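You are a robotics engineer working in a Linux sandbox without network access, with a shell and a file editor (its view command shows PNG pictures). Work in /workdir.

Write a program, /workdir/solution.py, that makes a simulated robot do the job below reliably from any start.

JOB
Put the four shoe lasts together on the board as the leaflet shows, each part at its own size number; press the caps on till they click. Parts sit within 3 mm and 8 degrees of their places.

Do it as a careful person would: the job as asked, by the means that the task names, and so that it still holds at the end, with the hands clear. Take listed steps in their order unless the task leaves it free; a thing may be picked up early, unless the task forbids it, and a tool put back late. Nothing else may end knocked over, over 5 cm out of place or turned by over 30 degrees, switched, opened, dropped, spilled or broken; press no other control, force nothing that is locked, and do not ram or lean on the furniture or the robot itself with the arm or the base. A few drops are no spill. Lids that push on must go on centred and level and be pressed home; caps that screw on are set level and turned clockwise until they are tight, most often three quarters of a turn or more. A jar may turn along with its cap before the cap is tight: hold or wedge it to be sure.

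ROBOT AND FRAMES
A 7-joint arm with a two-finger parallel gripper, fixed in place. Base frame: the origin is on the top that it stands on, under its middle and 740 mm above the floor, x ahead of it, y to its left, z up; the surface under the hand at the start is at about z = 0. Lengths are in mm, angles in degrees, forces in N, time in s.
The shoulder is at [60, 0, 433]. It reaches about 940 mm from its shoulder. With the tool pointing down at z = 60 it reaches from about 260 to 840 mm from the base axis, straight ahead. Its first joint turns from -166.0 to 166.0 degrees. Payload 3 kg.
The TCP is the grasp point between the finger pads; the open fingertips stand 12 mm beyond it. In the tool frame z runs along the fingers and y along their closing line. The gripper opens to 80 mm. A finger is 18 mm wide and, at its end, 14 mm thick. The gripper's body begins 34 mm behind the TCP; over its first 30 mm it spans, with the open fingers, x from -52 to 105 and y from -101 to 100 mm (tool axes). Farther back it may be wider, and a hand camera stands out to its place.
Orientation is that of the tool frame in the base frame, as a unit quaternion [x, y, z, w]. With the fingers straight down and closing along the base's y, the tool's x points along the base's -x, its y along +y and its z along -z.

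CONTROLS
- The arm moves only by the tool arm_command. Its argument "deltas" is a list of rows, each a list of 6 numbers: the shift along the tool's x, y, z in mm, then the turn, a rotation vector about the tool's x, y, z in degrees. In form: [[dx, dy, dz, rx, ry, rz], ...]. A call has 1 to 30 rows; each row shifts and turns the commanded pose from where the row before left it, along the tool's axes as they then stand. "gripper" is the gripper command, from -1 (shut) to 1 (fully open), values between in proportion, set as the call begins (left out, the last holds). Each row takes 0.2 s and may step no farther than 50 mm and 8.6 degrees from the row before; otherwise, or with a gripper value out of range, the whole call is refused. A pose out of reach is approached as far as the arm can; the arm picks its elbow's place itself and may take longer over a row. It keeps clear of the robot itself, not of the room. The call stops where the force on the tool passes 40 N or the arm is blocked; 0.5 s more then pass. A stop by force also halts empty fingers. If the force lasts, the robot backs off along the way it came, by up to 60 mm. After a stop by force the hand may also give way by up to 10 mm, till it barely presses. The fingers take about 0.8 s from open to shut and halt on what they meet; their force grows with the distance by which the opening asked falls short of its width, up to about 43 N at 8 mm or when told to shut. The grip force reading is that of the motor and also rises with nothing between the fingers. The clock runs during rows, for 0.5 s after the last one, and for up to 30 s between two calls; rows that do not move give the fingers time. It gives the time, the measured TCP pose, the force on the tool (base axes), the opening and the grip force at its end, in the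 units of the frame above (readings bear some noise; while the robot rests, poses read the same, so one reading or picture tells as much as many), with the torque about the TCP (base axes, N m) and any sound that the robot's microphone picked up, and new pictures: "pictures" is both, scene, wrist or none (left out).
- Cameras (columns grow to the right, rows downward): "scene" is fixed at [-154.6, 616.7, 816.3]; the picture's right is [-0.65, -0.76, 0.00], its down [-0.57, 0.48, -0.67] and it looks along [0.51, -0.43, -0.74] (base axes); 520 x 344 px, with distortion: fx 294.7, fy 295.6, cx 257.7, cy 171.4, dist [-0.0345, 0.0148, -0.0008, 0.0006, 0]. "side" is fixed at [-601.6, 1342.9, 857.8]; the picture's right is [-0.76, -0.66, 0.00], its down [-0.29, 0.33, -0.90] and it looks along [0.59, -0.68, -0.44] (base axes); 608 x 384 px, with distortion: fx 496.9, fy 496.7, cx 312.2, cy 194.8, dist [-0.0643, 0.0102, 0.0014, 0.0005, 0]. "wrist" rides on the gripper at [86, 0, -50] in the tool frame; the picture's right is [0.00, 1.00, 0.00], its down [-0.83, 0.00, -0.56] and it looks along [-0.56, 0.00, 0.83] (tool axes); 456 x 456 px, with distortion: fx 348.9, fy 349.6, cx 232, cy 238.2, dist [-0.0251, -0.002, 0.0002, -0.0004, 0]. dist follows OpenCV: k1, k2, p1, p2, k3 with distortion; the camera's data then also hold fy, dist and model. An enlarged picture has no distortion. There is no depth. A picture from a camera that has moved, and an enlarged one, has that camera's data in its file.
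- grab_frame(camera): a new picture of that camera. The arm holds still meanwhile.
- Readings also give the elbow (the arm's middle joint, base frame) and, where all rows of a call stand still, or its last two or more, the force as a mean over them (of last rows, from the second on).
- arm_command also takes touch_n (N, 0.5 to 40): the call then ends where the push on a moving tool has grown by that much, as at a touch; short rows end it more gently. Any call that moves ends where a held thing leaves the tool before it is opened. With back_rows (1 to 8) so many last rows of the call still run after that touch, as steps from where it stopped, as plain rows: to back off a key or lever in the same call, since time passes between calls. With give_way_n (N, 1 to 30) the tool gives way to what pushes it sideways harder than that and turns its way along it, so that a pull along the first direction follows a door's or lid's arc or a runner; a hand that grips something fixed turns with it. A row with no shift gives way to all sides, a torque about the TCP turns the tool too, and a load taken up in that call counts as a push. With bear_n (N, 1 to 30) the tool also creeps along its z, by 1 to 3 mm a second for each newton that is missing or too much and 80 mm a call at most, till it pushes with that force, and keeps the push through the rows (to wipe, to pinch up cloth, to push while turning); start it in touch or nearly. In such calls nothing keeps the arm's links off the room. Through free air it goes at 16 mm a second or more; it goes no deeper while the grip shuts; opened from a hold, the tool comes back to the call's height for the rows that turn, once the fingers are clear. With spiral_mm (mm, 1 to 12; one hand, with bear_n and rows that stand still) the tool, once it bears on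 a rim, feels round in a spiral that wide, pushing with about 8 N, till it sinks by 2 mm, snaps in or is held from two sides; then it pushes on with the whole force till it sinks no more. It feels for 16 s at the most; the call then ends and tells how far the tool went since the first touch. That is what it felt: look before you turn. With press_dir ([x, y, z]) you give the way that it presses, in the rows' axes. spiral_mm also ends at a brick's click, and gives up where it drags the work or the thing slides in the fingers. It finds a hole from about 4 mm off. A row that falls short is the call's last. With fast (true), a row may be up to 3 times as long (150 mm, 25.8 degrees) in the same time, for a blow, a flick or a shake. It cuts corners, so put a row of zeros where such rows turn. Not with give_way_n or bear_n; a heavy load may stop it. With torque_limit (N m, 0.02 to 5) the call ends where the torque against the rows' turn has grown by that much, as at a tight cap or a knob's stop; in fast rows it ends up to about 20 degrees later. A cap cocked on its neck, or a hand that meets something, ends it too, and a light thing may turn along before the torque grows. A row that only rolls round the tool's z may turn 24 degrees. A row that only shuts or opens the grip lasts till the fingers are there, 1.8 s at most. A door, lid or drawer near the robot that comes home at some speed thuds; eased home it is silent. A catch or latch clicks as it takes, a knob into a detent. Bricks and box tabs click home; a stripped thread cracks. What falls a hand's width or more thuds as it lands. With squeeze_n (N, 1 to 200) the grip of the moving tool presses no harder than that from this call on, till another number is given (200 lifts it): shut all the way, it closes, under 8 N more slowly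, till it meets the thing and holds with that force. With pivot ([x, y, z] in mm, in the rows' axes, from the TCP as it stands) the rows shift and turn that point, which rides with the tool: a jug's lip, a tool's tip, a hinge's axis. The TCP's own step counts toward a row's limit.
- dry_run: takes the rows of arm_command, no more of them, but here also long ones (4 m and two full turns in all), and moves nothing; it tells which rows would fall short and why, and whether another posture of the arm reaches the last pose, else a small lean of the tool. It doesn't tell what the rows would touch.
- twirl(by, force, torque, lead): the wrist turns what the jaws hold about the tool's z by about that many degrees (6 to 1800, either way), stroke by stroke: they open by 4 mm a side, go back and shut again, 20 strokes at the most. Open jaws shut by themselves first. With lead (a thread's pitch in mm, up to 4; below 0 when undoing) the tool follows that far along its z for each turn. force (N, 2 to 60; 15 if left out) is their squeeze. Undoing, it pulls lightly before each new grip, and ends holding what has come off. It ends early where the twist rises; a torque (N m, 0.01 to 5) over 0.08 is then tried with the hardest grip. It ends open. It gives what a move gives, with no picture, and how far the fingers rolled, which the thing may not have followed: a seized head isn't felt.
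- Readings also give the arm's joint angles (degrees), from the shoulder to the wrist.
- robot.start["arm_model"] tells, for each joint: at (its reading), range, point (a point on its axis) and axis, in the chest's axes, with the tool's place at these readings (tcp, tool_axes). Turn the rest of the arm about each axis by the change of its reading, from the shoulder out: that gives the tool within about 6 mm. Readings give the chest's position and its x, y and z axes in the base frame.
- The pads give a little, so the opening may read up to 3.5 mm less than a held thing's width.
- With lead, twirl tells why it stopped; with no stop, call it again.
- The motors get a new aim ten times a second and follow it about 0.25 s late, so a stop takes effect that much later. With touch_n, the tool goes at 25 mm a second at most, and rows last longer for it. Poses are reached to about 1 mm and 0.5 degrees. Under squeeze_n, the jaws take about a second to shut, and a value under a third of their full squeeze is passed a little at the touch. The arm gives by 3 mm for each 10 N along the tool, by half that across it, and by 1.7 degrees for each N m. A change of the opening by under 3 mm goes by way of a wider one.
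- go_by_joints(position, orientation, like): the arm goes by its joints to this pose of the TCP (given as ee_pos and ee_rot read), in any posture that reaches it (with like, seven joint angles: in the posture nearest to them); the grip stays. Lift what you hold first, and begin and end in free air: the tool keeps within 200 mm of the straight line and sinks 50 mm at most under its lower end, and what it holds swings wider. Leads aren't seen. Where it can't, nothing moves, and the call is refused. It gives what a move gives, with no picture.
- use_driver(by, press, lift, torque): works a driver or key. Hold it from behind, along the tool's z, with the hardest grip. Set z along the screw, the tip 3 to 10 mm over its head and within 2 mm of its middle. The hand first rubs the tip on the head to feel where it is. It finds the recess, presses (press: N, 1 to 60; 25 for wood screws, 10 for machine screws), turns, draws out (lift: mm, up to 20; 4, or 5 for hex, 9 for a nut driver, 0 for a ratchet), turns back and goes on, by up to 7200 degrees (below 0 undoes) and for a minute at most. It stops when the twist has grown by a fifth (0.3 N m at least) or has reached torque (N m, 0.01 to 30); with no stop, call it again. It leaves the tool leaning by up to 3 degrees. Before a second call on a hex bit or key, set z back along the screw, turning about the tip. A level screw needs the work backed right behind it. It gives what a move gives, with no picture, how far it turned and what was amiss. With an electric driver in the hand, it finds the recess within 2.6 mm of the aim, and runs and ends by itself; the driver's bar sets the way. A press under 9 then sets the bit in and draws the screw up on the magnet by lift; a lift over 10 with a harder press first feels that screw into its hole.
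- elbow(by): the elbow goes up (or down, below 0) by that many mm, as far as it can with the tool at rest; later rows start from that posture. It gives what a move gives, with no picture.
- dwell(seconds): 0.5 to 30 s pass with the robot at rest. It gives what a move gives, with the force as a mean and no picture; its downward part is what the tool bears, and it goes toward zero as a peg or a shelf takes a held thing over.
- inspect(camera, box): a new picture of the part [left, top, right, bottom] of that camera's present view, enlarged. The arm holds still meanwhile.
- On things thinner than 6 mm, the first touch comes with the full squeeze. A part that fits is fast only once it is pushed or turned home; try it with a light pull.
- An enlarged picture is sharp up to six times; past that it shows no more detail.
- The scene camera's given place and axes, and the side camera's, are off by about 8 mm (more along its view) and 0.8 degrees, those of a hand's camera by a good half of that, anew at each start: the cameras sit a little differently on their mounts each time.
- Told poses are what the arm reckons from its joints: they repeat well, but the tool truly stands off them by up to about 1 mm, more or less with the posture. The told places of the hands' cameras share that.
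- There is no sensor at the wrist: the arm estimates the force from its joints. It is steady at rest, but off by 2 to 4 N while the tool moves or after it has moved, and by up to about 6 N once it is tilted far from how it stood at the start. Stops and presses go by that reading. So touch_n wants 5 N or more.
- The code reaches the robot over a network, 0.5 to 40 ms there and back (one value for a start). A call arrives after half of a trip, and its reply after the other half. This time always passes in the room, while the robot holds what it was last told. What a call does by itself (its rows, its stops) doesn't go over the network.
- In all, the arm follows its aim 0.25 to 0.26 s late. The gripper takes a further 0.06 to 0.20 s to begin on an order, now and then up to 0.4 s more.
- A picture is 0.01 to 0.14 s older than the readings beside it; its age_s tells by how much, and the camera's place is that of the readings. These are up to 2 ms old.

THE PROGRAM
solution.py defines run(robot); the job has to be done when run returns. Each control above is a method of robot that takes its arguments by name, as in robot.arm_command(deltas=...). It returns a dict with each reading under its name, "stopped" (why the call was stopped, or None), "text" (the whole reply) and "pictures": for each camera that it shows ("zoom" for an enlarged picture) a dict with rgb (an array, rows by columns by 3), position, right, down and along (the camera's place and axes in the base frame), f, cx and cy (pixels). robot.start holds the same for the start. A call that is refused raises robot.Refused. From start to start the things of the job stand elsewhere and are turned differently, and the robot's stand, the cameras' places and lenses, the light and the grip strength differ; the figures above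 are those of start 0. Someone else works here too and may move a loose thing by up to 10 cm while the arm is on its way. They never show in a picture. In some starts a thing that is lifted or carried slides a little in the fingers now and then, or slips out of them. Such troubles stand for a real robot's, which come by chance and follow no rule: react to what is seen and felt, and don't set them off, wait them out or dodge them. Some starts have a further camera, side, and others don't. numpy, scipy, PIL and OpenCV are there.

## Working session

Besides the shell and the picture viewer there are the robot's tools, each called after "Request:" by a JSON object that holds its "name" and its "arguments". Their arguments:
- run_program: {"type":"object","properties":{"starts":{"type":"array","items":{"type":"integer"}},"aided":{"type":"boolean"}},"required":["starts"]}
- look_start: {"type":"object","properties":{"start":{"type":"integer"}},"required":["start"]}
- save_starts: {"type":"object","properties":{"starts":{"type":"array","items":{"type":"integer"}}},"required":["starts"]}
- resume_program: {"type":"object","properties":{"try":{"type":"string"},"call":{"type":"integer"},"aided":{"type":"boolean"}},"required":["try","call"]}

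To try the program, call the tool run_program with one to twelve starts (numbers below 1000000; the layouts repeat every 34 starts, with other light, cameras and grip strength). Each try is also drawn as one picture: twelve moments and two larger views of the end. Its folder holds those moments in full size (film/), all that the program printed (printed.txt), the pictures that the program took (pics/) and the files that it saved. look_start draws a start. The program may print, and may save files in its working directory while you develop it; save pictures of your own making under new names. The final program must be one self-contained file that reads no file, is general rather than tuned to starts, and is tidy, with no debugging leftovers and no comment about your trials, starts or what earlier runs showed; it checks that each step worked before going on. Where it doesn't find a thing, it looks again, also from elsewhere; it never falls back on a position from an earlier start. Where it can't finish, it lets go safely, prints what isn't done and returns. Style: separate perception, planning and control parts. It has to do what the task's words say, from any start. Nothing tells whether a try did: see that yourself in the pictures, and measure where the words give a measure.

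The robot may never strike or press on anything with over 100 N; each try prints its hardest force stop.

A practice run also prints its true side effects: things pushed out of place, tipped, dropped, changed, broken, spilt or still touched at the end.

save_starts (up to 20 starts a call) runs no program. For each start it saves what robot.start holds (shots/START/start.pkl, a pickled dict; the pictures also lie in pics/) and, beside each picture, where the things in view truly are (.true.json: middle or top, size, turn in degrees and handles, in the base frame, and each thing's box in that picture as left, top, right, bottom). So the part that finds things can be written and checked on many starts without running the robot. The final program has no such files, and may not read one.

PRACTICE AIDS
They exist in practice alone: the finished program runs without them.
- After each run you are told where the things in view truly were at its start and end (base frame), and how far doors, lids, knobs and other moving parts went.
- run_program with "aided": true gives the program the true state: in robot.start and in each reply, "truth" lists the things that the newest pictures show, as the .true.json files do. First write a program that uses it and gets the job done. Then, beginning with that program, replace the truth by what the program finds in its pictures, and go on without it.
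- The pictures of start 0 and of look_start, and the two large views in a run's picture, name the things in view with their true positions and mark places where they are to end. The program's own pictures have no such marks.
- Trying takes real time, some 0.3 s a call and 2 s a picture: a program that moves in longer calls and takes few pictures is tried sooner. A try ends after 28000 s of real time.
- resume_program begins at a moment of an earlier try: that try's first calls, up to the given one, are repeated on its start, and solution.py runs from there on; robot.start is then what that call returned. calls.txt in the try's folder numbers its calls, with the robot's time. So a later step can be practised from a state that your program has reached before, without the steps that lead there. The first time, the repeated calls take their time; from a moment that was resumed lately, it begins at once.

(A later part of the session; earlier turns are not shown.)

```bash
cd /workdir && cat dev/m3_ctrl.py
```

```text
# ======================================================================================================================
# Control
# ======================================================================================================================

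IN_HAND = np.array([3.0, 0.5, 3.0, 0.7, 6.0, 0.7])
SURVEY_HEIGHT, CARRY_HEIGHT = 460.0, 105.0
EMPTY = 8.0
ROWS = 30
OUT_OF_REACH = "out of reach"


class Trouble(Exception):
    """A step did not work."""


def grip_command(opening):
    return 2 * min(opening, OPEN) / OPEN - 1


class Arm:
    """Moves, grips and looks. Keeps track of the commanded pose, since the robot takes steps relative to it."""

    def __init__(self, robot):
        self.robot = robot
        self.mount_error, self.gains = np.zeros(6), np.ones(3)
        self._read(robot.start)
        self.aim = self.pose

    def _read(self, reply):
        self.reply = reply
        self.pose = pose(reply["ee_pos"], Rotation.from_quat(reply["ee_rot"]).as_matrix())
        self.opening, self.joints = reply["width"], np.array(reply["joint angles"])
        self.heard = " ".join(row for row in reply["text"].splitlines() if row.startswith("heard"))

    def _rows(self, way):
        return [difference(one, other).tolist() for one, other in itertools.pairwise([self.aim] + way)]

    def reaches(self, way):
        """Ask the robot, in as many rows as it takes at once, since long rows may jump to another posture."""
        count = max(1, ROWS // len(way))
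        steps = [step for ends in itertools.pairwise([self.aim] + way) for step in line(*ends, count)]
        stride = int(np.ceil(len(steps) / ROWS))
        try:
            text = self.robot.dry_run(deltas=self._rows(steps[::-stride][::-1]))["text"]
        except self.robot.Refused:
            return False
        if "every row is in reach" not in text: log(" DRY", self.joints, len(way), way[-1][:3, 3], text[-230:])  #DEV
        return "every row is in reach" in text

    def take_posture(self, goal):
        """Go by the joints, in legs so short that the robot has no cause for a detour. Returns if it got there."""
        for joints in cut_up(self.joints, goal, 40):
            tool = tool_of(joints)
            q0, t0 = self.joints, self.reply["time"]  #DEV
            try:
                self._read(self.robot.go_by_joints(position=tool[:3, 3].tolist(), like=joints.tolist(),
                                                   orientation=Rotation.from_matrix(tool[:3, :3]).as_quat().tolist()))
            except self.robot.Refused:
                log(" REFUSED", self.joints, joints, tool[:3, 3])  #DEV
                return False
            dev_swing(self, q0, t0, joints)  #DEV
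            self.aim = self.pose if self.reply["stopped"] else tool
            if self.reply["stopped"]:
                raise Trouble(f"the arm stopped: {self.reply['stopped']}")
        return True

    def follow(self, way, **options):
        """Go through the poses and settle. Returns why the arm stopped on the way, or None."""
        steps = []
        for one, other in itertools.pairwise([self.aim] + way):
            step = difference(one, other)
            steps += line(one, other, int(max(np.linalg.norm(step[:3]) / 49, np.linalg.norm(step[3:]) / 8.5)) + 1)
        steps.append(steps[-1])
        for first in range(0, len(steps), ROWS):
            part = steps[first:first + ROWS]
            self._read(self.robot.arm_command(deltas=self._rows(part), **options))
            self.aim = part[-1]
            if self.reply["stopped"] or OUT_OF_REACH in self.reply["text"]:
                self.aim = self.pose
                log(" STOP", self.joints.round(), self.reply["ee_pos"], self.reply["contact_force"], self.opening, (self.reply["stopped"] or self.reply["text"][-200:])[:70])  #DEV
                return self.reply["stopped"] or OUT_OF_REACH
        return None

    def move(self, way, **options):
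        stop = self.follow(way, **options)
        if stop:
            raise Trouble(f"the arm stopped: {stop}")

    def withdraw(self, way):
        """Go as far along a way as the arm reaches."""
        stop = self.follow(way)
        if stop not in (None, OUT_OF_REACH):
            raise Trouble(f"the arm stopped: {stop}")

    def grip(self, opening):
        self._read(self.robot.arm_command(deltas=[[0.0] * 6] * 2, gripper=grip_command(opening)))

    def look(self):
        view = View(self.robot.grab_frame(camera="wrist")["pictures"]["wrist"], self.opening)
        view.calibrate(self.mount_error)
        view.balance(self.gains)
        self.aim = self.pose = view.tool
        keep(self, view)  #DEV
        return view


class Job:
    def __init__(self, robot):
        self.arm = Arm(robot)
        self.scene = None
        self.current, self.held, self.in_hand = None, None, None

    # ---- Getting about -----------------------------------------------------------------------------------------------

    def surroundings(self):
        """The obstacles, the opening and the load for a move through free air."""
        load = (self.in_hand, self.held.shape.box) if self.held else None
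        return Obstacles(self.scene, without=[self.held], margin=10.0), self.arm.opening, load

    def relax(self):
        """Undo the swing of elbow and wrist that the arm gathers in long moves and in tight places."""
        arm = self.arm
        for _ in range(2):
            if abs(arm.joints[2]) < 35 and abs(arm.joints[4]) < 50:
                return
            log(" relax", arm.joints, arm.pose[:3, 3])  #DEV
            goal = next(relaxed_postures(arm.joints, *self.surroundings()), None)
            if goal is None or not arm.take_posture(goal):
                roomy = around_shoulder(bearing_of(arm.pose), 360, max(arm.pose[2, 3], 200))
                way = next(free_swings(arm.joints, pose(roomy[:3, 3], arm.pose[:3, :3]), *self.surroundings()), None)
                log(" relax by way of", way and way[-1][:3, 3])  #DEV
                arm.withdraw(way or [arm.pose])

    def can_follow(self, way):
        obstacles = Obstacles(self.scene, without=[self.held], margin=0.0)
        if not wrist_clears(self.arm.joints, way, obstacles): log(" WRIST no", way[-1][:3, 3], np.array([obstacles.wrist_room(q) for q in postures_along(self.arm.joints, way)]).round().astype(int))  #DEV
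        return wrist_clears(self.arm.joints, way, obstacles) and self.arm.reaches(way)

    def swing_to(self, way):
        """Go to the first pose of a way if the arm can follow the rest from there. Returns whether it did."""
        self.relax()
        for swing in free_swings(self.arm.joints, way[0], *self.surroundings()):
            if self.can_follow(swing + way[1:]):
                self.arm.move(swing)
                return len(way) == 1 or self.can_follow(way[1:])
        return False

    def fold_to(self, way):
        """The same by the joints, for a way that needs a posture into which the arm doesn't swing by itself."""
        self.relax()
        goal = next(entry_postures(self.arm.joints, way, *self.surroundings()), None)
        log(" fold", self.arm.joints, goal, way[-1][:3, 3])  #DEV
        if goal is None or not self.arm.take_posture(goal) or not self.can_follow(way):
            return False
        self.arm.move(way[:1])
        return self.can_follow(way[1:])

    def first_in_reach(self, options, way_of, most=8):
        """Go to the start of the way of the first option that the arm can follow. Returns that option, or None."""
        options, again = itertools.tee(options)
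        for go_to, option in itertools.chain(zip([self.swing_to] * most, options), zip([self.fold_to] * 3, again)):
            if go_to(way_of(option)):
                return option
        return None

    def looks_at(self, point, distance, sides, leeway=40):
        """Pictures of a point from those of these sides that the camera can get to; side 0 is the robot's."""
        if self.arm.opening < OPEN - 5:
            self.arm.grip(OPEN)
        for side in sides:
            yaws = heading(point - SHOULDER) + side + np.array(sorted(range(-leeway, leeway + 1, 20), key=abs))
            tools = itertools.islice(viewpoints(point, distance, yaws, Obstacles(self.scene, margin=25.0)), 6)
            if any(self.swing_to([tool]) for tool in tools):
                yield self.arm.look()

    # ---- Finding things ----------------------------------------------------------------------------------------------

    def survey(self):
        """Sweep the table from high up, find the board and the leaflet, and calibrate the camera on the board."""
        arm = self.arm
        arm.withdraw([shift(z=SURVEY_HEIGHT - arm.pose[2, 3]) @ arm.pose])
        side = 1 if arm.joints[0] < 0 else -1
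        views = []
        for pitch, bearings in ((-20, np.linspace(-102, 102, 7)), (-5, np.linspace(85, -85, 6))):
            for bearing in side * bearings:
                tool = around_shoulder(bearing, 385, SURVEY_HEIGHT) @ pointing_down(0, pitch)
                arm.withdraw(next(swings(arm.pose, tool, (twist_of(arm.pose, -arm.joints[6]), 0))))
                views.append(arm.look())
            arm.gains = grey_gains(views)
            for view in views:
                view.balance(arm.gains)
            board = rough_board(views)
            if board is not None:
                break
        else:
            raise Trouble("the board was not found")
        board, arm.mount_error, _ = fit_board_and_mount(views, board, arm.mount_error)
        leaflet = find_leaflet(views, board)
        self.scene = Scene(board, leaflet, find_wall(views, leaflet))
        self.scene.find_parts(views, 0.55)
        middle = carry(board, [10.0, 0.0, 0.0])
        front = heading(-board[:3, 0]) - heading(middle - SHOULDER)
        views += self.looks_at(middle, 310, front + np.array([0, 90, 180]), leeway=20)
        board, arm.mount_error, agreeing = fit_board_and_mount(views, board, arm.mount_error)
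        log("mount", arm.mount_error, agreeing, len(views), board[:2, 3], heading(board[:, 0]))  #DEV
        if agreeing < 600:
            raise Trouble("the outlines on the board were not recognised")
        leaflet = find_leaflet(views, board)
        self.scene = Scene(board, leaflet, find_wall(views, leaflet))
        self.scene.find_parts(views, 0.55)
        self.scene.note_table(self.scene.known())
        self.scene.find_caps(views)
        log("missing", [str(t) for t in self.scene.missing()])  #DEV

    def search(self, thing):
        """Look for a missing thing, and examine from three sides whatever might be it."""
        places, thing.last_seen, examined = search_places(thing.last_seen), None, []
        thing.failures += 0.25
        for point, side in places:
            for view in self.looks_at(point, 380, [side], leeway=160):
                self.scene.update(view)
                leads = sorted(self.scene.leads(view, thing), key=lambda lead: np.linalg.norm(lead - point))
                log("search", thing, point, thing.pose is not None, np.array(leads).ravel())  #DEV
                for lead in leads:
                    if thing.pose is None and sum(np.linalg.norm(lead - other) < 40 for other in examined) < 2:
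                        sides = 30 * len(examined) + np.array([0, 110, -100, 180, 55, -50])
                        self.scene.identify([view, *itertools.islice(self.looks_at(lead, 290, sides), 3)], lead)
                        examined.append(lead)
            if thing.pose is not None:
                thing.placed = is_at_place(self.scene, thing)
                return
        thing.failures += ATTEMPTS / 2
        raise Trouble("it was not found")

    def confirm(self, thing, views=()):
        """Check that the thing is at its place, from further sides if these pictures leave a doubt."""
        scene, heel = self.scene, self.scene.thing(HEEL, thing.size)
        for view in itertools.chain(views, self.looks_at(thing.centre, 240, (0, 90, -90))):
            if thing is not heel:
                scene.follow(view, heel)
            thing.placed = scene.follow(view, thing) and is_at_place(scene, thing)
            log(" confirm", thing, thing.placed, difference(goal_of(scene, thing), thing.pose), np.linalg.norm(thing.centre - carry(goal_of(scene, thing), thing.shape.centre)))  #DEV
            if thing.placed:
                return
        thing.lose(upset=True)
        raise Trouble("it does not sit at its place")

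    # ---- Taking and letting go ---------------------------------------------------------------------------------------

    def reach_for(self, thing, fitting):
        """Go to the stand-off of the best grasp that the arm reaches. Returns that grasp, or None."""
        grasps = pick_plans(self.scene, thing, fitting)
        return self.first_in_reach(grasps, lambda grasp: approach(grasp.at(thing.pose))[::2])

    def check_before_taking(self, thing, grasp):
        """See from the stand-off that the thing still lies as it did, and that the way to it is free."""
        scene, planned, view = self.scene, thing.pose, self.arm.look()
        scene.update(view)
        if thing.pose is not None and thing.kind == CAP and not thing.upright:
            thing.pose = scene.right_way_round([view], thing, thing.pose)
        if thing.pose is None or np.abs(difference(planned, thing.pose)).max() > 12:
            raise Trouble("it is no longer where it was")
        match = scene.match([view], thing, thing.pose)
        log(" hover", difference(planned, thing.pose), match.support, match.in_sight, self.arm.joints)  #DEV
        thing.tried.append(grasp.tool)
        if match.in_sight > 0.3 and match.support < (0.5 if thing.kind == CAP else 0.62):
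            thing.lose(upset=True)
            raise Trouble("it does not lie as it seemed to")
        if approach_cost(grasp.at(thing.pose), grasp.opening, Obstacles(scene, without=[thing]), slack=4.5) == np.inf:
            raise Trouble("something is in the way")

    def check_before_closing(self, thing):
        """See that the thing lies between the open fingers. The view of a cap is often too flat to tell."""
        match = self.scene.match([self.arm.look()], thing, thing.pose, reaches=(4, 2, 1.5))
        log(" at grasp", difference(thing.pose, match.pose), match.support, match.in_sight)  #DEV
        if match.in_sight < 0.3:
            return
        if match.support > 0.3 and np.abs(difference(thing.pose, match.pose)).max() < (3 if thing.kind == CAP else 6):
            thing.pose = match.pose
        elif thing.kind != CAP and thing.failures < ATTEMPTS / 3:
            raise Trouble("it is not between the fingers")

    def take(self, thing, grasp):
        """From the stand-off, close the fingers on the thing and lift it."""
        arm, scene = self.arm, self.scene
        log("take", thing, thing.pose[:3, 3], "tilt", tilt_of(thing.pose), "cost", grasp.cost, "lean", 180 - tilt_of(grasp.at(thing.pose)), "t", arm.reply["time"])  #DEV
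        self.check_before_taking(thing, grasp)
        tool = grasp.at(thing.pose)
        way_out = lift(thing, tool, grasp.width, Obstacles(scene, without=[thing]))
        arm.grip(grasp.opening)
        arm.move([backed_off(tool), tool @ shift(z=-70)])
        arm.move([tool], touch_n=12)
        self.check_before_closing(thing)
        in_hand = inverse(grasp.tool)
        in_hand[[0, 2], 3] = (inverse(arm.pose) @ thing.pose)[[0, 2], 3]
        arm.grip(0.0)
        log(" width", arm.opening, grasp.width, arm.reply["gripper_force"])  #DEV
        if arm.opening < EMPTY or abs(arm.opening - grasp.width) > 12:
            raise Trouble("the fingers did not close on it")
        self.held, self.in_hand = thing, in_hand
        scene.note_table([thing])
        arm.withdraw(way_out)

    def shove(self, thing):
        """Push a thing out of a tight place with the shut fingers. Returns whether there was a way to."""
        arm = self.arm
        arm.grip(0.0)
        push = self.first_in_reach(shoves(self.scene, thing), lambda ends: approach(ends[0])[::2] + line(*ends, 3))
        if push:
            start, end = push
            log("shove", thing, start[:3, 3], end[:3, 3], "lean", 180 - tilt_of(start), "t", arm.reply["time"])  #DEV
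            thing.tried.append(inverse(thing.pose) @ start)
            arm.move([start @ shift(z=-60)])
            arm.move([start], touch_n=12)
            arm.follow([end], touch_n=20)
            thing.lose(upset=True, near=thing.centre + arm.pose[:3, 3] - start[:3, 3])
            arm.withdraw([backed_off(arm.pose)])
        return bool(push)

    def measure_load(self, view):
        """Measure how the held thing sits in the fingers. Returns whether it was recognised."""
        thing, tool = self.held, view.tool
        slack = IN_HAND * (0.5 if thing.kind == CAP else 1)
        slides = itertools.product((0, 6, -6), (0, 6, 12, -6), (0, 12, -12, 24, -24))
        best = Match(tool @ self.in_hand)
        for x, z, pitch in sorted(slides, key=lambda slide: np.linalg.norm(np.multiply(slide, [1.2, 1, 0.5]))):
            start = tool @ shift(x, 0, z + FINGERTIP) @ turn(y=pitch) @ shift(z=-FINGERTIP) @ self.in_hand
            match = self.scene.match([view], thing, start, slack=slack, axes=tool[:3, :3], reaches=(5, 2.5, 1.5, 1.5))
            if match.support > best.support + 0.1 and match.in_sight > (0.25 if x or z or pitch else 0.12):
                best = match
            if best.support > (0.55 if thing.kind == CAP else 0.8):
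                break
        log(" in hand", difference(tool @ self.in_hand, best.pose), best.support, best.in_sight, self.arm.opening)  #DEV
        if best.support > 0.45:
            thing.pose, self.in_hand = best.pose, inverse(tool) @ best.pose
        return best.support > 0.45

    def check_load(self, goal):
        """Take a picture, and see in it that the held thing can still be brought to its goal. Returns the picture."""
        view, obstacles = self.arm.look(), Obstacles(self.scene, without=[self.held], margin=0.0)
        if not self.measure_load(view) or approach_cost(self.holding(goal), view.opening + 10, obstacles) == np.inf:
            raise Trouble("it has shifted in the fingers")
        return view

    def holding(self, frame):
        """The tool pose that brings the held thing to this pose."""
        return frame @ inverse(self.in_hand)

    def load_error(self, frame):
        return difference(frame, self.arm.pose @ self.in_hand)

    def bring_over(self, goals, opening, ahead=0.0):
        """Carry the held thing to above the first of the goals that is in reach, and return that goal."""
        obstacles = Obstacles(self.scene, without=[self.held], margin=0.0)

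        def descent(goal):
            high = shift(z=max(45.0, CARRY_HEIGHT - goal[2, 3])) @ goal @ shift(x=ahead)
            return [self.holding(high), self.holding(goal)]

        free = (goal for goal in goals if approach_cost(self.holding(goal), opening, obstacles, slack=1.0) < np.inf)
        reached = self.first_in_reach(free, descent, most=40)
        if reached is None:
            raise Trouble("no place for it is in reach")
        return reached

    def release(self, frame, play=12.0):
        """Open, and back out from the thing that now has this pose."""
        self.held.pose, self.held = frame, None
        self.arm.grip(self.arm.opening + play)
        self.arm.withdraw([backed_off(self.arm.pose)])

    def set_down(self):
        """Put the held thing on a free spot of the table, as nearly upright as the hand allows."""
        arm, thing = self.arm, self.held
        self.measure_load(arm.look())
        spots, best = free_spots(self.scene, thing), landings(thing.shape, self.in_hand, arm.opening + 20)
        goals = (spot @ landing for _, landing in itertools.islice(best, 0, 60, 12) for spot in spots)
        goal = self.bring_over(goals, arm.opening + 20)
        log(" set down", thing, goal[:3, 3], heading(goal[:, 0]), "tilt", tilt_of(goal), "lean", 180 - tilt_of(self.holding(goal)))  #DEV
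        arm.move([self.holding(shift(z=22) @ goal)])
        arm.follow([self.holding(shift(z=-2) @ goal)], touch_n=10)
        thing.pose = goal
        self.let_go()

    def let_go(self):
        """Open wide and back out from a thing that may tip over."""
        thing, self.held = self.held, None
        thing.lose(upset=True)
        self.arm.grip(self.arm.opening + 20)
        self.arm.follow([backed_off(self.arm.pose)])

    # ---- The three steps of the leaflet ------------------------------------------------------------------------------

    def fit_heel(self, heel):
        """Lower the heel over its peg."""
        arm, scene = self.arm, self.scene
        hover = shift(z=PEG_BOX[1, 2] + 8)
        goal = self.bring_over([goal_of(scene, heel)], arm.opening + 10)
        self.check_load(goal)
        for offset in ((0, 0), (0, 0), (1.2, 0), (-1.2, 0), (0, 1.2), (0, -1.2)):
            arm.move([self.holding(goal @ hover)])
            view = self.check_load(goal)
            board = board_in_view(view, scene.board, view.clutter(scene.known()))
            log(" board", difference(scene.board, board), arm.joints)  #DEV
            goal = board @ shift(y=LANE_Y[heel.size])
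            arm.move([self.holding(goal @ shift(*offset, -4) @ hover)])
            arm.follow([self.holding(goal @ shift(*offset, -0.7))], touch_n=12)
            self.check_load(goal)
            log(" seated", self.load_error(goal), arm.reply["contact_force"])  #DEV
            if self.load_error(goal)[2] < 6:
                return self.seat(goal)
            arm.move([shift(z=hover[2, 3] - self.load_error(goal)[2]) @ arm.pose])
        raise Trouble("it does not go on its peg")

    def fit_forepart(self, forepart):
        """Slide the forepart's tenon down the dovetail of its heel."""
        arm, scene = self.arm, self.scene
        heel, top = scene.thing(HEEL, forepart.size), joint_height(forepart.size)
        hover = shift(22, 0, top + 6)
        goal = self.bring_over([goal_of(scene, forepart)], arm.opening + 10, ahead=hover[0, 3])
        self.check_load(goal)
        for offset in ((0.5, 0), (1.5, 0), (2.3, 0), (1.0, 0.9), (1.0, -0.9), (-0.5, 0), (3.1, 0)):
            arm.move([self.holding(goal @ hover)])
            view = self.check_load(goal)
            if not scene.follow(view, heel):
                heel.lose(upset=True)
                raise Trouble("its heel is not seen on the peg")
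            goal, joint = goal_of(scene, forepart), heel.pose @ DOVETAIL_PLAY
            for height in (6, 3, 0.8):
                arm.move([self.holding(joint @ shift(*offset, top + height))])
                arm.look()
            arm.follow([self.holding(joint @ shift(*offset, top - 7.5))], touch_n=10)
            self.check_load(goal)
            log(" entry", self.load_error(joint @ shift(z=top)), arm.reply["contact_force"], "askew", difference(goal, joint))  #DEV
            if self.load_error(joint)[2] < top - 5.5 and self.slide_down(joint @ shift(z=top - 25), goal):
                return self.seat(goal)
            arm.move([shift(z=top + 8 - self.load_error(goal)[2]) @ arm.pose])
        raise Trouble("it does not go into the dovetail")

    def slide_down(self, halfway, goal):
        """Lower a forepart in the dovetail, and rock it where it binds. Returns whether it got most of the way."""
        for rock in (-2.5, 2.5, 0.0):
            self.arm.follow([self.holding(halfway), self.holding(goal @ shift(z=5))], touch_n=15)
            if self.load_error(goal)[2] < 15:
                return True
            self.check_load(goal)
            log(" binds", self.load_error(goal))  #DEV
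            halfway = goal @ shift(z=self.load_error(goal)[2] + 3) @ turn(y=rock)
        return False

    def seat(self, goal):
        """Lower the held part the rest of its way, let go, and check that it is at its place."""
        part = self.held
        for touch in (12, 20):
            self.arm.follow([self.holding(goal @ shift(z=-0.5))], touch_n=touch)
            log(" down", self.load_error(goal), self.arm.reply["contact_force"])  #DEV
            if self.load_error(goal)[2] < 2:
                break
        self.release(goal)
        self.confirm(part, [self.arm.look()])

    def fit_cap(self, cap):
        """Press the cap on its pin till it clicks."""
        arm, scene = self.arm, self.scene
        hover = shift(z=PIN_HEIGHT + 22)
        goal = self.bring_over(goals_for(scene, cap, inverse(self.in_hand)), arm.opening + 10)
        for depth in (9, 12, 14):
            arm.move([self.holding(goal @ hover)])
            seat = scene.match([self.check_load(goal)], Thing(SEAT, cap.size), goal, reaches=(5, 3, 1.5, 1))
            log(" seat", difference(goal, seat.pose), seat.support, seat.in_sight)  #DEV
            goal = seat.pose if seat.support > 0.5 else goal
            arm.move([self.holding(goal @ shift(z=PIN_HEIGHT + 3))])
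            arm.follow([self.holding(goal @ shift(z=-depth))], touch_n=32)
            log(" pressed", self.load_error(goal), arm.reply["contact_force"], arm.heard)  #DEV
            if "snap" in arm.heard or "click" in arm.heard:
                arm.follow([self.holding(goal)])
                self.release(goal)
                return self.confirm(cap, [arm.look()])
        raise Trouble("it does not click")

    # ---- The whole job -----------------------------------------------------------------------------------------------

    def advance(self, due):
        """Assemble one of the things that are due or, if none is ready for that, make one ready."""
        scene = self.scene
        for self.current in scene.missing():
            if self.current.last_seen is not None:
                return self.search(self.current)
        wanted = [thing for thing in scene.strays() if thing.failures < ATTEMPTS / 2][:1] or due
        for self.current in wanted:
            grasp = self.current in due and self.current.pose is not None and self.reach_for(self.current, fitting=True)
            if grasp:
                self.take(self.current, grasp)
                return {HEEL: self.fit_heel, FOREPART: self.fit_forepart, CAP: self.fit_cap}[self.held.kind](self.held)
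        thing = self.current = wanted[0]
        thing.failures += 1
        if thing.pose is None:
            return self.search(thing)
        if thing.failures > ATTEMPTS / 3 and self.shove(thing):
            return
        for loose in itertools.chain([thing], blockers(scene, thing)):
            grasp = self.reach_for(loose, fitting=False)
            if grasp:
                self.take(loose, grasp)
                return self.set_down()
        if not self.shove(thing):
            thing.failures += ATTEMPTS / 6
            thing.lose(upset=True)
            raise Trouble("the hand does not get at it")

    def recover(self):
        """Get to a state with empty fingers in free air, and see what lies below."""
        arm = self.arm
        for _ in range(3):
            with suppress(Trouble):
                if self.held and arm.opening > EMPTY:
                    arm.withdraw([shift(z=max(0.0, CARRY_HEIGHT - (arm.pose @ self.in_hand)[2, 3])) @ arm.pose])
                    self.set_down()
        if self.held and arm.opening > EMPTY:
            arm.follow([shift(z=-arm.pose[2, 3]) @ arm.pose], touch_n=10)
            self.held.pose = arm.pose @ self.in_hand
            self.let_go()
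        elif self.held:
            if self.held.failures < ATTEMPTS / 6:
                self.held.tried.pop()  # one slip does not yet speak against a grasp
            self.held.lose(upset=True, near=arm.pose[:3, 3] * [1, 1, 0])
            self.held = None
        elif arm.reply["gripper_force"] > 5:
            arm.grip(max(arm.opening, 30) + 10)
        arm.follow([arm.pose @ shift(z=min(0.0, arm.pose[2, 3] - 135))])
        self.scene.update(arm.look())

    def attempt(self, action, *arguments):
        try:
            action(*arguments)
        except Trouble as trouble:
            print(f"{self.current}: {trouble}")
            log(f"TROUBLE {self.current}: {trouble}")  #DEV
            self.current.failures += 1
            self.recover()

    def inspect(self):
        """Look at each last once more. Returns whether all that was assembled is still at its place."""
        placed = [thing for thing in self.scene.things if thing.placed]
        for size in SIZES:
            views = list(self.looks_at(carry(self.scene.lane(size), [0.0, 0.0, 30.0]), 260, [0], leeway=160))
            for self.current in (thing for thing in placed if thing.size == size):
                if self.current.kind == HEEL or self.scene.thing(HEEL, size).placed:
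                    self.attempt(self.confirm, self.current, views)
        return all(thing.placed for thing in placed)

    def work(self):
        self.survey()
        for _ in range(3):
            while due := things_due(self.scene):
                self.attempt(self.advance, due)
            if self.inspect():
                break


def run(robot):
    job = Job(robot)
    try:
        job.work()
    except Trouble as trouble:
        print(trouble)
    finally:  #DEV
        dump(job)  #DEV
    left = [str(thing) for thing in job.scene.things if not thing.placed] if job.scene else ["everything"]
    print("Not done: " + ", ".join(left) if left else "All four lasts are together.")
```

```bash
cd /workdir && sed -n 20,275p dev/m2_plan.py
```

```text
    [[-48, -48, -290], [48, 48, -100]])]    # flange
FOREARM_BOX = np.array([[-55.0, -82.0, -265.0], [55.0, 125.0, 53.0]])
WRIST_BOX = np.array([[0.0, -56.0, -290.0], [136.0, 56.0, -155.0]])


def pointing_down(yaw, pitch=0.0):
    """The tool with its camera looking toward yaw; with pitch above 0 the fingertips lead that way too."""
    return turn(z=yaw) @ turn(y=180.0 - pitch)


def yaw_of(tool):
    return heading(tool[:3, 1]) - 90.0


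def bearing_of(tool):
    return heading(tool[:3, 3] - SHOULDER)


def twist_of(tool, near):
    """How far the wrist is wound: the tool's yaw against its bearing from the shoulder."""
    return near + wrapped(yaw_of(tool) - bearing_of(tool) - near)


def around_shoulder(bearing, radius, height=0.0):
    """A pose at this distance from the first joint's axis, with its x pointing away from it."""
    return shift(*SHOULDER[:2], height) @ turn(z=bearing) @ shift(x=radius)


def line(start, goal, count):
    """The poses of a straight move, without its start."""
    step = difference(start, goal)
    return [stepped(start, step * share) for share in np.linspace(0, 1, count + 1)[1:]]


@lru_cache(maxsize=None)
def board_rim():
    points = box_points(BOARD_BOX * [1, 1, 0.5], 7)
    return points[box_distance(points[:, :2], BOARD_BOX[:, :2]) > -1]


class Obstacles:
    """All that the arm and its load must keep clear of, as points with a margin each."""

    def __init__(self, scene, without=(), margin=3.0):
        sheet = leaflet_points(np.linspace(-0.5, 0.5, 43)[:, None], np.linspace(0, 1, 41)).reshape(-1, 3)
        strut = box_points(np.array([[-LEAFLET_DEPTH, -20.0, 0.0], [-LEAFLET_LEAN + 30, 20.0, 200.0]]), 20)
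        foot = box_points(np.array([[-LEAFLET_DEPTH, -LEAFLET_WIDTH / 2, 0.0], [0.0, LEAFLET_WIDTH / 2, 0.0]]), 15)
        trunk = box_points(TRUNK_BOX, 24)
        groups = [(trunk, 5.0), (box_points(STAND_BOX, 15), 7.0), (box_points(POST_BOX, 25), 20.0),
                  (carry(scene.leaflet, np.vstack([sheet, strut, foot])), margin + 3)]
        groups += [(carry(frame, corners(box)), margin) for frame, box in scene.board_fittings()]
        groups.append((carry(scene.board, board_rim()) - [0, 0, margin], margin))
        groups += [(carry(thing.pose, thing.shape.points), margin) for thing in scene.known() if thing not in without]
        self.points = np.vstack([points for points, _ in groups])
        self.margins = np.concatenate([np.full(len(points), room) for points, room in groups])
        self.arm_margins = np.r_[np.full(len(trunk), -np.inf), self.margins[len(trunk):]]
        self.to_board, self.to_wall, self.wall_margin = inverse(scene.board), inverse(scene.wall), margin + 3
        self.tree = KDTree(self.points)

    def _gap(self, frame, box, margins):
        near = self.tree.query_ball_point(carry(frame, box.mean(axis=0)), np.linalg.norm(box[1] - box[0]) / 2 + 30)
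        distances = box_distance(carry(inverse(frame), self.points[near]), box) - margins[near]
        outline = carry(frame, corners(box))
        over_ground = min(outline[:, 2].min(), box_distance(carry(self.to_board, outline), BOARD_BOX).min())
        return min(distances.min(initial=10.0), carry(self.to_wall, outline)[:, 0].min() - self.wall_margin,
                   5 * (over_ground - 1.0))

    def hand_room(self, tool, opening):
        """The least room (mm) beyond the margins that the hand has."""
        return min(self._gap(tool, box, self.margins) for box in finger_boxes(opening) + HAND_BOXES)

    def thing_room(self, shape, frame):
        """How far the nearest point lies outside a thing that has this pose, with no margin."""
        near = self.tree.query_ball_point(carry(frame, shape.centre), np.linalg.norm(np.ptp(shape.box, axis=0)) / 2)
        return shape.gaps(carry(inverse(frame), self.points[near])).min(initial=10.0)

    def wrist_room(self, joints):
        """The least room of forearm and wrist, which the robot keeps off its own trunk by itself."""
        frames, boxes = arm_frames(joints), (FOREARM_BOX, WRIST_BOX)
        return min(min(self._gap(frame, box, self.arm_margins), carry(frame, corners(box))[:, 2].min() - 20.0)
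                   for frame, box in zip(frames, boxes))

    def rooms(self, tool, opening, load=None, joints=None):
        """The room of the hand, of the wrist and of the load: a held thing's pose in the tool frame, and its box."""
        joints = easiest_posture([tool])[1] if joints is None else joints
        return (self.hand_room(tool, opening), -np.inf if joints is None else self.wrist_room(joints),
                self._gap(tool @ load[0], load[1], self.margins) if load else 0.0)


def is_free(rooms):
    """Whether a way with these rooms is free: it may start and end in tight places, but not lead through one."""
    rooms = np.minimum(rooms, 0.0)
    before, after = np.maximum.accumulate(rooms), np.maximum.accumulate(rooms[::-1])[::-1]
    return (rooms >= np.minimum(before, after) - 1.0).all()


def strain(joints):
    """How awkward a posture is, by its swung elbow, its wound wrist and the joints near their ends."""
    margin = np.minimum(joints - JOINT_RANGE[:, 0], JOINT_RANGE[:, 1] - joints)
    cost = (joints[..., 2] / 60) ** 2 + (joints[..., 4] / 100) ** 2 + ((np.maximum(0, 10 - margin) / 6) ** 2).sum(-1)
    return np.where((margin > 1.5).all(axis=-1), cost, np.inf)


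def easiest_posture(way):
    """The least strain with which the arm can follow a way, and the posture at its end (None if it can't)."""
    options = np.array([postures(tool) for tool in way])
    cost = strain(options).max(axis=0)
    return cost.min(), options[-1, cost.argmin()] if np.isfinite(cost.min()) else None


def postures_along(joints, way):
    """The postures in which the arm will follow a way by itself: each is the nearest to the one before."""
    for tool in way:
        options = postures(tool)
        distances = np.linalg.norm(options - joints, axis=1)
        if np.isfinite(distances).any():
            joints = options[np.nanargmin(distances + 1e3 * np.isinf(strain(options)))]
        yield joints


def wrist_clears(joints, way, obstacles):
    """Whether wrist and forearm have room all along a way that starts from this posture."""
    needed = min(0.0, obstacles.wrist_room(joints) - 1.0)
    return all(obstacles.wrist_room(posture) >= needed for posture in postures_along(joints, way))


def swings(start, goal, twists):
    """Ways round the shoulder from start to goal, the most direct one first. twists: the wrist's at both ends."""
    first, last = (np.array([bearing_of(tool), np.linalg.norm((tool[:3, 3] - SHOULDER)[:2]), tool[2, 3], twist, share])
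                   for tool, twist, share in zip((start, goal), twists, (0, 1)))
    leans = [turn(z=-yaw_of(tool)) @ pose(rotation=tool[:3, :3]) for tool in (start, goal)]
    lean = difference(*leans)
    for height, radii in itertools.product((0, 170, 230, 310, 390), ((0, 900), (330, 900), (330, 500), (330, 380))):
        ends = [np.r_[end[0], np.clip(end[1], *radii), max(end[2], height), end[3:]] for end in (first, last)]
        way = []
        for one, other in itertools.pairwise([first, *ends, last]):
            span = other - one
            length = np.linalg.norm([np.radians(span[0]) * max(one[1], other[1]), span[1], span[2]])
            angle = np.hypot(span[0] + span[3], np.linalg.norm(lean[3:]) * span[4])
            count = int(np.ceil(max(length / 44, angle / 8) - 1e-6))
            way += [around_shoulder(*station[:3]) @ turn(z=station[3]) @ stepped(leans[0], lean * station[4])
                    for station in np.linspace(one, other, count + 1)[1:]]
        yield way or [goal]


def free_swings(joints, goal, obstacles, opening, load=None):
    """A few swings from a posture to a pose that are within reach and have room all the way."""
    start = tool_of(joints)
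    twist = twist_of(start, -joints[4] - joints[6])
    first = obstacles.rooms(start, opening, load, joints)
    windings = sorted(twist_of(goal, TWIST_MIDDLE) + np.array([-360, 0, 360]), key=lambda end: abs(end - TWIST_MIDDLE))
    for end in (end for end in windings if abs(end - TWIST_MIDDLE) < 200):
        yield from itertools.islice((way for way in swings(start, goal, (twist, end))
                                     if is_free([first] + [obstacles.rooms(tool, opening, load) for tool in way])), 2)


def cut_up(start, goal, step):
    """The postures from one to another, without the first, so close that no joint turns by more than the step."""
    return np.linspace(start, goal, int(np.ceil(np.abs(goal - start).max() / step)) + 1)[1:]


def joints_have_room(joints, goal, obstacles, opening, load):
    """Whether the arm can go by its joints from one posture to another with room all the way."""
    return goal is not None and is_free([obstacles.rooms(tool_of(between), opening, load, between)
                                         for between in [joints, *cut_up(joints, goal, 4)]])


def relaxed_postures(joints, obstacles, opening, load=None):
    """Easy postures nearby to which the arm can go by its joints."""
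    start = tool_of(joints)
    twist = np.clip(twist_of(start, -joints[4] - joints[6]), -100, 190)
    bearing = np.clip(bearing_of(start), -120, 120)
    for radius, height in ((np.linalg.norm((start[:3, 3] - SHOULDER)[:2]), 170), (370, 190), (360, 280), (380, 420)):
        tool = around_shoulder(bearing, np.clip(radius, 360, 600), max(height, start[2, 3]))
        _, goal = easiest_posture([tool @ pointing_down(twist)])
        if joints_have_room(joints, goal, obstacles, opening, load):
            yield goal


def entry_postures(joints, way, obstacles, opening, load=None):
    """Postures above the start of a way that suit all of that way, and to which the arm can go by its joints."""
    for rise in (40, 120, 200, 280):
        ascent = way[:1] + line(way[0], shift(z=rise) @ way[0], rise // 40)
        _, goal = easiest_posture([way[-1], ascent[-1]])
        if (is_free([obstacles.rooms(tool, opening, load) for tool in ascent])
                and joints_have_room(joints, goal, obstacles, opening, load)):
            yield goal


@dataclass
class Grasp:
    """With aside, the hand comes down off centre along its closing line and the near finger draws the thing in."""
    tool: np.ndarray
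    opening: float
    width: float
    cost: float
    aside: float = 0.0

    def at(self, frame):
        """The tool pose for taking a thing that has this pose."""
        return frame @ self.tool @ shift(y=self.aside)


def pinch(position, yaw, pitch):
    """The tool whose fingertips meet at this position."""
    return shift(*position) @ pointing_down(yaw, pitch) @ shift(z=-FINGERTIP)


def cap_grasps():
    for yaw, pitch in itertools.product(range(0, 360, 10), (0, -15, 15, -30, 30)):
        slant = np.sin(np.radians(pitch))
        tool = pinch((0, 0, 2.2 + (9 - 7 * abs(slant)) * abs(slant)), yaw, pitch) @ shift(x=-7 * slant)
        yield Grasp(tool, 40.0, 2 * CAP_RADIUS, abs(pitch) / 10)


def part_grasps(kind, size):
    """Grasps across the part, best low down and near its centre of mass, with the camera facing the joint."""
    length, height = last_length(size), joint_height(size)
    if kind == HEEL:
        spots = [(-0.19 * length, height - below, cost) for below, cost in ((32, 0), (27, 0.7), (21, 1.6))]
        spots.append((-13.0, height - 26, 2))
        stances = list(itertools.product((180, 0), (0, -15, 15, -30, 30)))
    else:
        spots = [(0.135 * length, height / 2 - 11.2, 0), (0.135 * length, height / 3 + 2, 4.5)]
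        stances = [(0, pitch) for pitch in (0, -15, 15, -30)]
    for (x, z, cost), (yaw, pitch), room in itertools.product(spots, stances, (18.0, 9.0)):
        _, half, _, top, _, exponent = last_profile(size, JOINT + (x + np.array([0.0, 9.0])) / length)
        width = 2 * (half * (1 - (z / top) ** exponent) ** (1 / exponent)).max()
        yield Grasp(pinch((x, 0, z), yaw, pitch), min(OPEN, 2 * half.max() + room), width,
                    cost + abs(pitch) / 10 + 2 * (yaw != stances[0][0]) + (room < 18))


@lru_cache(maxsize=None)
def fitting_grasps(kind, size):
    """The grasps on an upright thing with which it can be assembled."""
    return list(cap_grasps() if kind == CAP else part_grasps(kind, size))


def pinch_lines(thing):
    """Lines along which the fingers can close on a thing: a point, a direction and a cost."""
    if thing.kind == CAP:
        directions = [(turn(z=yaw) @ turn(x=roll))[:3, 1] for yaw in range(0, 180, 10) for roll in (0, 8, -8)]
        return [(thing.centre, direction, 6 * abs(direction @ thing.pose[:3, 2])) for direction in directions]
    length, height = last_length(thing.size), joint_height(thing.size)
    if thing.kind == HEEL:
        points = [((-0.19 * length, 0, 0.38 * height), 0), ((-13, 0, 0.5 * height), 2.5)]
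        turns = [(0, 0, 0), (0, 90, 0.5), (90, 0, 3), (10, 0, 2), (20, 0, 3), (0, 20, 4)]
    else:
        points = [((0.2 * length, -1, 12), 0), ((0.1 * length, 0, 14), 2), ((0.33 * length, -1, 8), 2.5)]
        turns = [(0, 0, 0), (90, 0, 1.5), (10, 0, 1), (20, 0, 1.5), (40, 0, 2.5), (0, 18, 4), (0, 35, 6)]
    turns += [(-roll, -yaw, cost) for roll, yaw, cost in turns if (roll + yaw) % 90]
    return [(carry(thing.pose, point), (thing.pose @ turn(x=roll, z=yaw))[:3, 1], aside + askew)
            for point, aside in points for roll, yaw, askew in turns]


@lru_cache(maxsize=None)
```

```bash
cd /workdir && ls runs 2>/dev/null | tail -20; ls; cat dev/lg.sh dev/q.sh dev/dbg.py dev/d3.py dev/d5.py dev/p7.py dev/lay.py dev/x2.py
```

```text
022_start7
023_start0
023_start1
023_start14
023_start8
024_start0
024_start1
024_start14
024_start8
025_start16
025_start19
025_start21
025_start23
025_start25
025_start26
025_start28
025_start30
025_start31
025_start32
025_start33
dev
pics
runs
shots
solution.py
start0
tab.py
# usage: lg.sh RUN from to   (condensed log with view numbers)
awk '/^  \[view/{v=$2; next} /^  \[/{next} /^  follow/{next} /^ relax/{next} {print v":"$0}' runs/$1/log.txt | sed 's/np.float64//g; s/array//g; s/  */ /g' | sed -n "$2,$3p" | cut -c1-170
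sh dev/lg.sh $1 1 2000 | grep -v "entry\|seated\|down \[\| board\|confirm\| width\|at grasp\|in hand\|hover\|seat \|pressed\|joints allow\|^[0-9]*:ches\|as much as was\|^[0-9]*:search.*False \[.*\]$" | cut -c1-170
import sys,time,pickle; sys.path.insert(0,'dev')
import sol
from sol import *
from mont import mont
sol.log=lambda *a:None
np.set_printoptions(suppress=True,linewidth=200,precision=2)
_c={}
def load(run,k):
    if run not in _c: _c[run]=pickle.load(open(f'runs/{run}/views.pkl','rb'))
    d=_c[run][k]; v=View(d['pic'],d['opening']); v.opening=d['opening']; last=_c[run][-1]
    v.calibrate(last['mount']); v.balance(last['gains']); st=d['state']; sc=held=None
    if st:
        sc=Scene(st['board'],st['leaflet'],st.get('wall',st['leaflet']@shift(x=-193)))
        for t,(a,b,p,pl) in zip(sc.things,st['things']): t.pose,t.placed=p,pl
        sc.table=st.get('table',sc.table) if len(st.get('table',[]))>8 else np.vstack([sc.table]+[t.centre[:2] for t in sc.known()])
        if st['held']: held=sc.thing(*st['held']); held.pose=v.tool@st['in_hand']
    return v,sc,held
def draw(v,items,scale=1.5,gain=1.3,reach=2):
    im=cv2.resize((v.rgb*gain).clip(0,255).astype(np.uint8)[...,::-1],None,fx=scale,fy=scale,interpolation=cv2.INTER_CUBIC)
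    for th,T,hid in items:
        P,N,g,_=measure_outline(v,th,T,reach,np.zeros_like(v.green) if hid is None else hid,[])
        for p,n,e in zip(P,N,g):
            a=(v.project(p)+.5)*scale-.5
            if np.isfinite(e):
                b=(v.project(p+n*e*5)+.5)*scale-.5; cv2.line(im,tuple(np.round(a).astype(int)),tuple(np.round(b).astype(int)),(0,0,255) if e>0 else (255,200,0),1)
            else: cv2.circle(im,tuple(np.round(a).astype(int)),1,(255,0,255),-1)
    return im
def show(run,ks,out='pics/a.png',cols=3,scale=1.1,gain=1.3,model=True):
    ims=[]
    for k in ks:
        v,sc,held=load(run,k); im=draw(v,[(t,t.pose,sc.hidden(v,t,t.pose)) for t in sc.known()] if sc and model else [],scale,gain)
        cv2.putText(im,str(k),(4,16),0,.6,(0,255,255),1); ims.append(im)
    mont(ims,out,cols)
if __name__=='__main__': show(sys.argv[1],list(map(int,sys.argv[2:])))
import sys; sys.path.insert(0,'dev')
from dbg import *
from p8fn import blame, NAMES
run,k,kind,size=sys.argv[1],int(sys.argv[2]),sys.argv[3],int(sys.argv[4])
v,sc,held=load(run,k); th=sc.thing(kind,size); print(th.pose[:3,3],tilt_of(th.pose), sc.board[:3,3],heading(sc.board[:,0]))
ob=Obstacles(sc,without=[th]); R=[]
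for g in loose_grasps(th,sc.ground):
    tool=g.at(th.pose); way=approach(tool)
    hr=min(ob.hand_room(w,g.opening) for w in way)
    c,j=easiest_posture(way[::2]) if hr>-25 else (np.inf,None)
    R.append((min(hr,ob.wrist_room(j) if j is not None else -99),hr,g,j))
for r,hr,g,j in sorted(R,key=lambda r:-r[0])[:8]:
    tool=g.at(th.pose)
    b=min((blame(sc,ob,w,box),n,k) for k,w in enumerate(approach(tool)) for box,n in zip(finger_boxes(g.opening)+HAND_BOXES,NAMES))
    w=min((blame(sc,ob,f,box),n) for f,box,n in zip(arm_frames(j),(FOREARM_BOX,WRIST_BOX),('forearm','wrist'))) if j is not None else ((0,'unreach'),'')
    print('    cost %.1f yaw %.0f up %.0f roll %.0f aside %.0f | %.1f %s %s k%d | %.1f %s %s'%(g.cost,yaw_of(tool),np.degrees(np.arcsin(tool[2,0])),np.degrees(np.arcsin(tool[2,1])),g.aside,*b[0],b[1],b[2],*w[0],w[1]), j if j is None else j.round())
for g in itertools.islice(pick_plans(sc,th,False),8):
    tool=g.at(th.pose); o10=Obstacles(sc,margin=10.)
    j0=easiest_posture([v.tool])[1]
    print(round(g.cost,1),round(yaw_of(tool)),round(180-tilt_of(tool)),'swings',len(list(free_swings(j0,backed_off(tool),o10,80.))), 'room', o10.rooms(backed_off(tool),80.))
import sys; sys.path.insert(0,'dev')
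from dbg import *
for a in sys.argv[1:]:
    run,k,kind,size=a.split(':'); D=None
    v,sc,held=load(run,int(k)); sc.table=_t if (_t:=__import__('dbg')._c[run][int(k)]['state'].get('table')) is not None else sc.table; th=sc.thing(kind,int(size))
    t=time.process_time(); g=next(pick_plans(sc,th,False),None); t1=time.process_time()
    print(a,th.centre,'tilt %.0f'%tilt_of(th.pose),'t %.1f'%(t1-t))
    if g:
        c,f=next(landings(th.shape,inverse(g.tool),g.width+20)); tool=g.at(th.pose)
        w=lift(th,tool,g.width,Obstacles(sc,without=[th]))
        print('   grasp cost %.1f lean %.0f w %.0f | landing cost %.1f tilt %.0f lean %.0f | rise %.0f'%(g.cost,180-tilt_of(tool),g.width,c,tilt_of(f),180-tilt_of(f@g.tool),w[0][2,3]-tool[2,3]))
    else:
        for s,e in itertools.islice(shoves(sc,th),2): print('   shove',carry(inverse(sc.board),s[:3,3]),carry(inverse(sc.board),e[:3,3]),'yaw %.0f lean %.0f'%(yaw_of(inverse(sc.board)@s),180-tilt_of(s)),'t %.1f'%(time.process_time()-t1))
import sys; sys.path.insert(0,'dev')
from lay import *
for s in map(int,sys.argv[1:]):
    sc=scene_of(s); out=[]; t=time.time()
    for kind in (HEEL,FOREPART,CAP):
        due=[th for th in sc.things if th.kind==kind and th.pose is not None]
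        while due:
            th,g=next(((th,g) for th in due if (g:=next(pick_plans(sc,th,True),None))),(due[0],None))
            if g is None:
                g=next(pick_plans(sc,th,False),None); out.append(f"{th} {th.centre[:2].round()} "+(f'MOVE {g.cost:.1f}' if g else 'NONE '+str([str(b) for b in blockers(sc,th)])))
            due.remove(th); th.pose=goal_of(sc,th); th.placed=True
    if out: print(s,out,round(time.time()-t,1))
import sys; sys.path.insert(0,'dev')
from q1 import *
import os
def build():
    out={}
    for s in range(34):
        st=pickle.load(open(f'shots/{s}/start.pkl','rb')); V=[]
        for c in ('scene','wrist'):
            v=View(st['pictures'][c],80.)
            if c=='scene': v.fingers=[(shift(z=5000),finger_boxes(80)[0])]
            V.append(v)
        g=grey_gains(V)
        for v in V: v.balance(g)
        T=truth(s); lf=[t for t in T if t['name']=='leaflet']; b=rough_board(V)
        F=shift(*lf[0]['centre'][:2])@turn(z=lf[0]['yaw']-90)@shift(x=LEAFLET_DEPTH/2) if lf else None
        if b is None and F is None: print(s,'nothing'); continue
        if b is None: b=F@shift(133,0,14); print(s,'no board')
        if F is None: F=find_leaflet(V,b)
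        out[s]=(b,F,T)
    pickle.dump(out,open('dev/lay.pkl','wb'))
def scene_of(s):
    b,F,T=pickle.load(open('dev/lay.pkl','rb'))[s]; sc=Scene(b,F,F@shift(x={13:-235}.get(s,-200))); caps=list(SIZES)
    for t in T:
        if t['name']=='size cap': sc.thing(CAP,caps.pop()).pose=shift(*t['centre'][:2])
        elif t['name']!='leaflet':
            k=HEEL if 'heel' in t['name'] else FOREPART
            z=min(SIZES,key=lambda z:abs(np.ptp(shape_of(k,z).box[:,0])-t['size'][1])); th=sc.thing(k,z)
            th.pose=shift(*t['centre'][:2])@turn(z=t['yaw']-90)@shift(x=-th.shape.box[:,0].mean())
    sc.note_table(sc.known()); return sc
if __name__=='__main__':
    build()
    sc=scene_of(20); print([(str(t),t.pose[:2,3].round(),round(heading(t.pose[:,0]))) for t in sc.known()][4:8])
    v,sc,_=load('016_start20',11); print([(str(t),t.pose[:2,3].round(),round(heading(t.pose[:,0]))) for t in sc.known()][4:8])


# practice only: lets held things fall during a carry
_rng = None; _drops = []
_bring = Job.bring_over
def _bring_drop(self, goals, opening, ahead=0.0):
    global _rng
    arm = self.arm
    if _rng is None: _rng = np.random.default_rng(int(abs(arm.robot.start["ee_pos"][1] * 1000 + arm.robot.start["pictures"]["wrist"]["rgb"].sum())) + SALT)
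    name = str(self.held)
    if isinstance(goals, list) and name not in _drops and _rng.random() < CHANCE[self.held.kind]:
        _drops.append(name)
        self.relax()
        high = self.holding(shift(z=max(45.0, CARRY_HEIGHT - goals[0][2, 3])) @ goals[0])
        swing = next(free_swings(arm.joints, high, *self.surroundings()), None)
        if swing and len(swing) > 4:
            k = int(_rng.integers(2, len(swing) - 1))
            arm.withdraw(swing[:k])
            lean = _rng.uniform(-1, 1, 2) * 22
            arm.withdraw([shift(z=25) @ arm.pose @ turn(*lean)])
            arm.follow([shift(*(swing[k + 1][:3, 3] - swing[k - 1][:3, 3])) @ arm.pose], gripper=1.0)
            arm.grip(0.0)
            log("DROPPED", name, arm.pose[:3, 3])
            raise Trouble("practice drop")
    return _bring(self, goals, opening, ahead)
Job.bring_over = _bring_drop
CHANCE = {HEEL: 0.5, FOREPART: 0.5, CAP: 0.6}; SALT = 0
```

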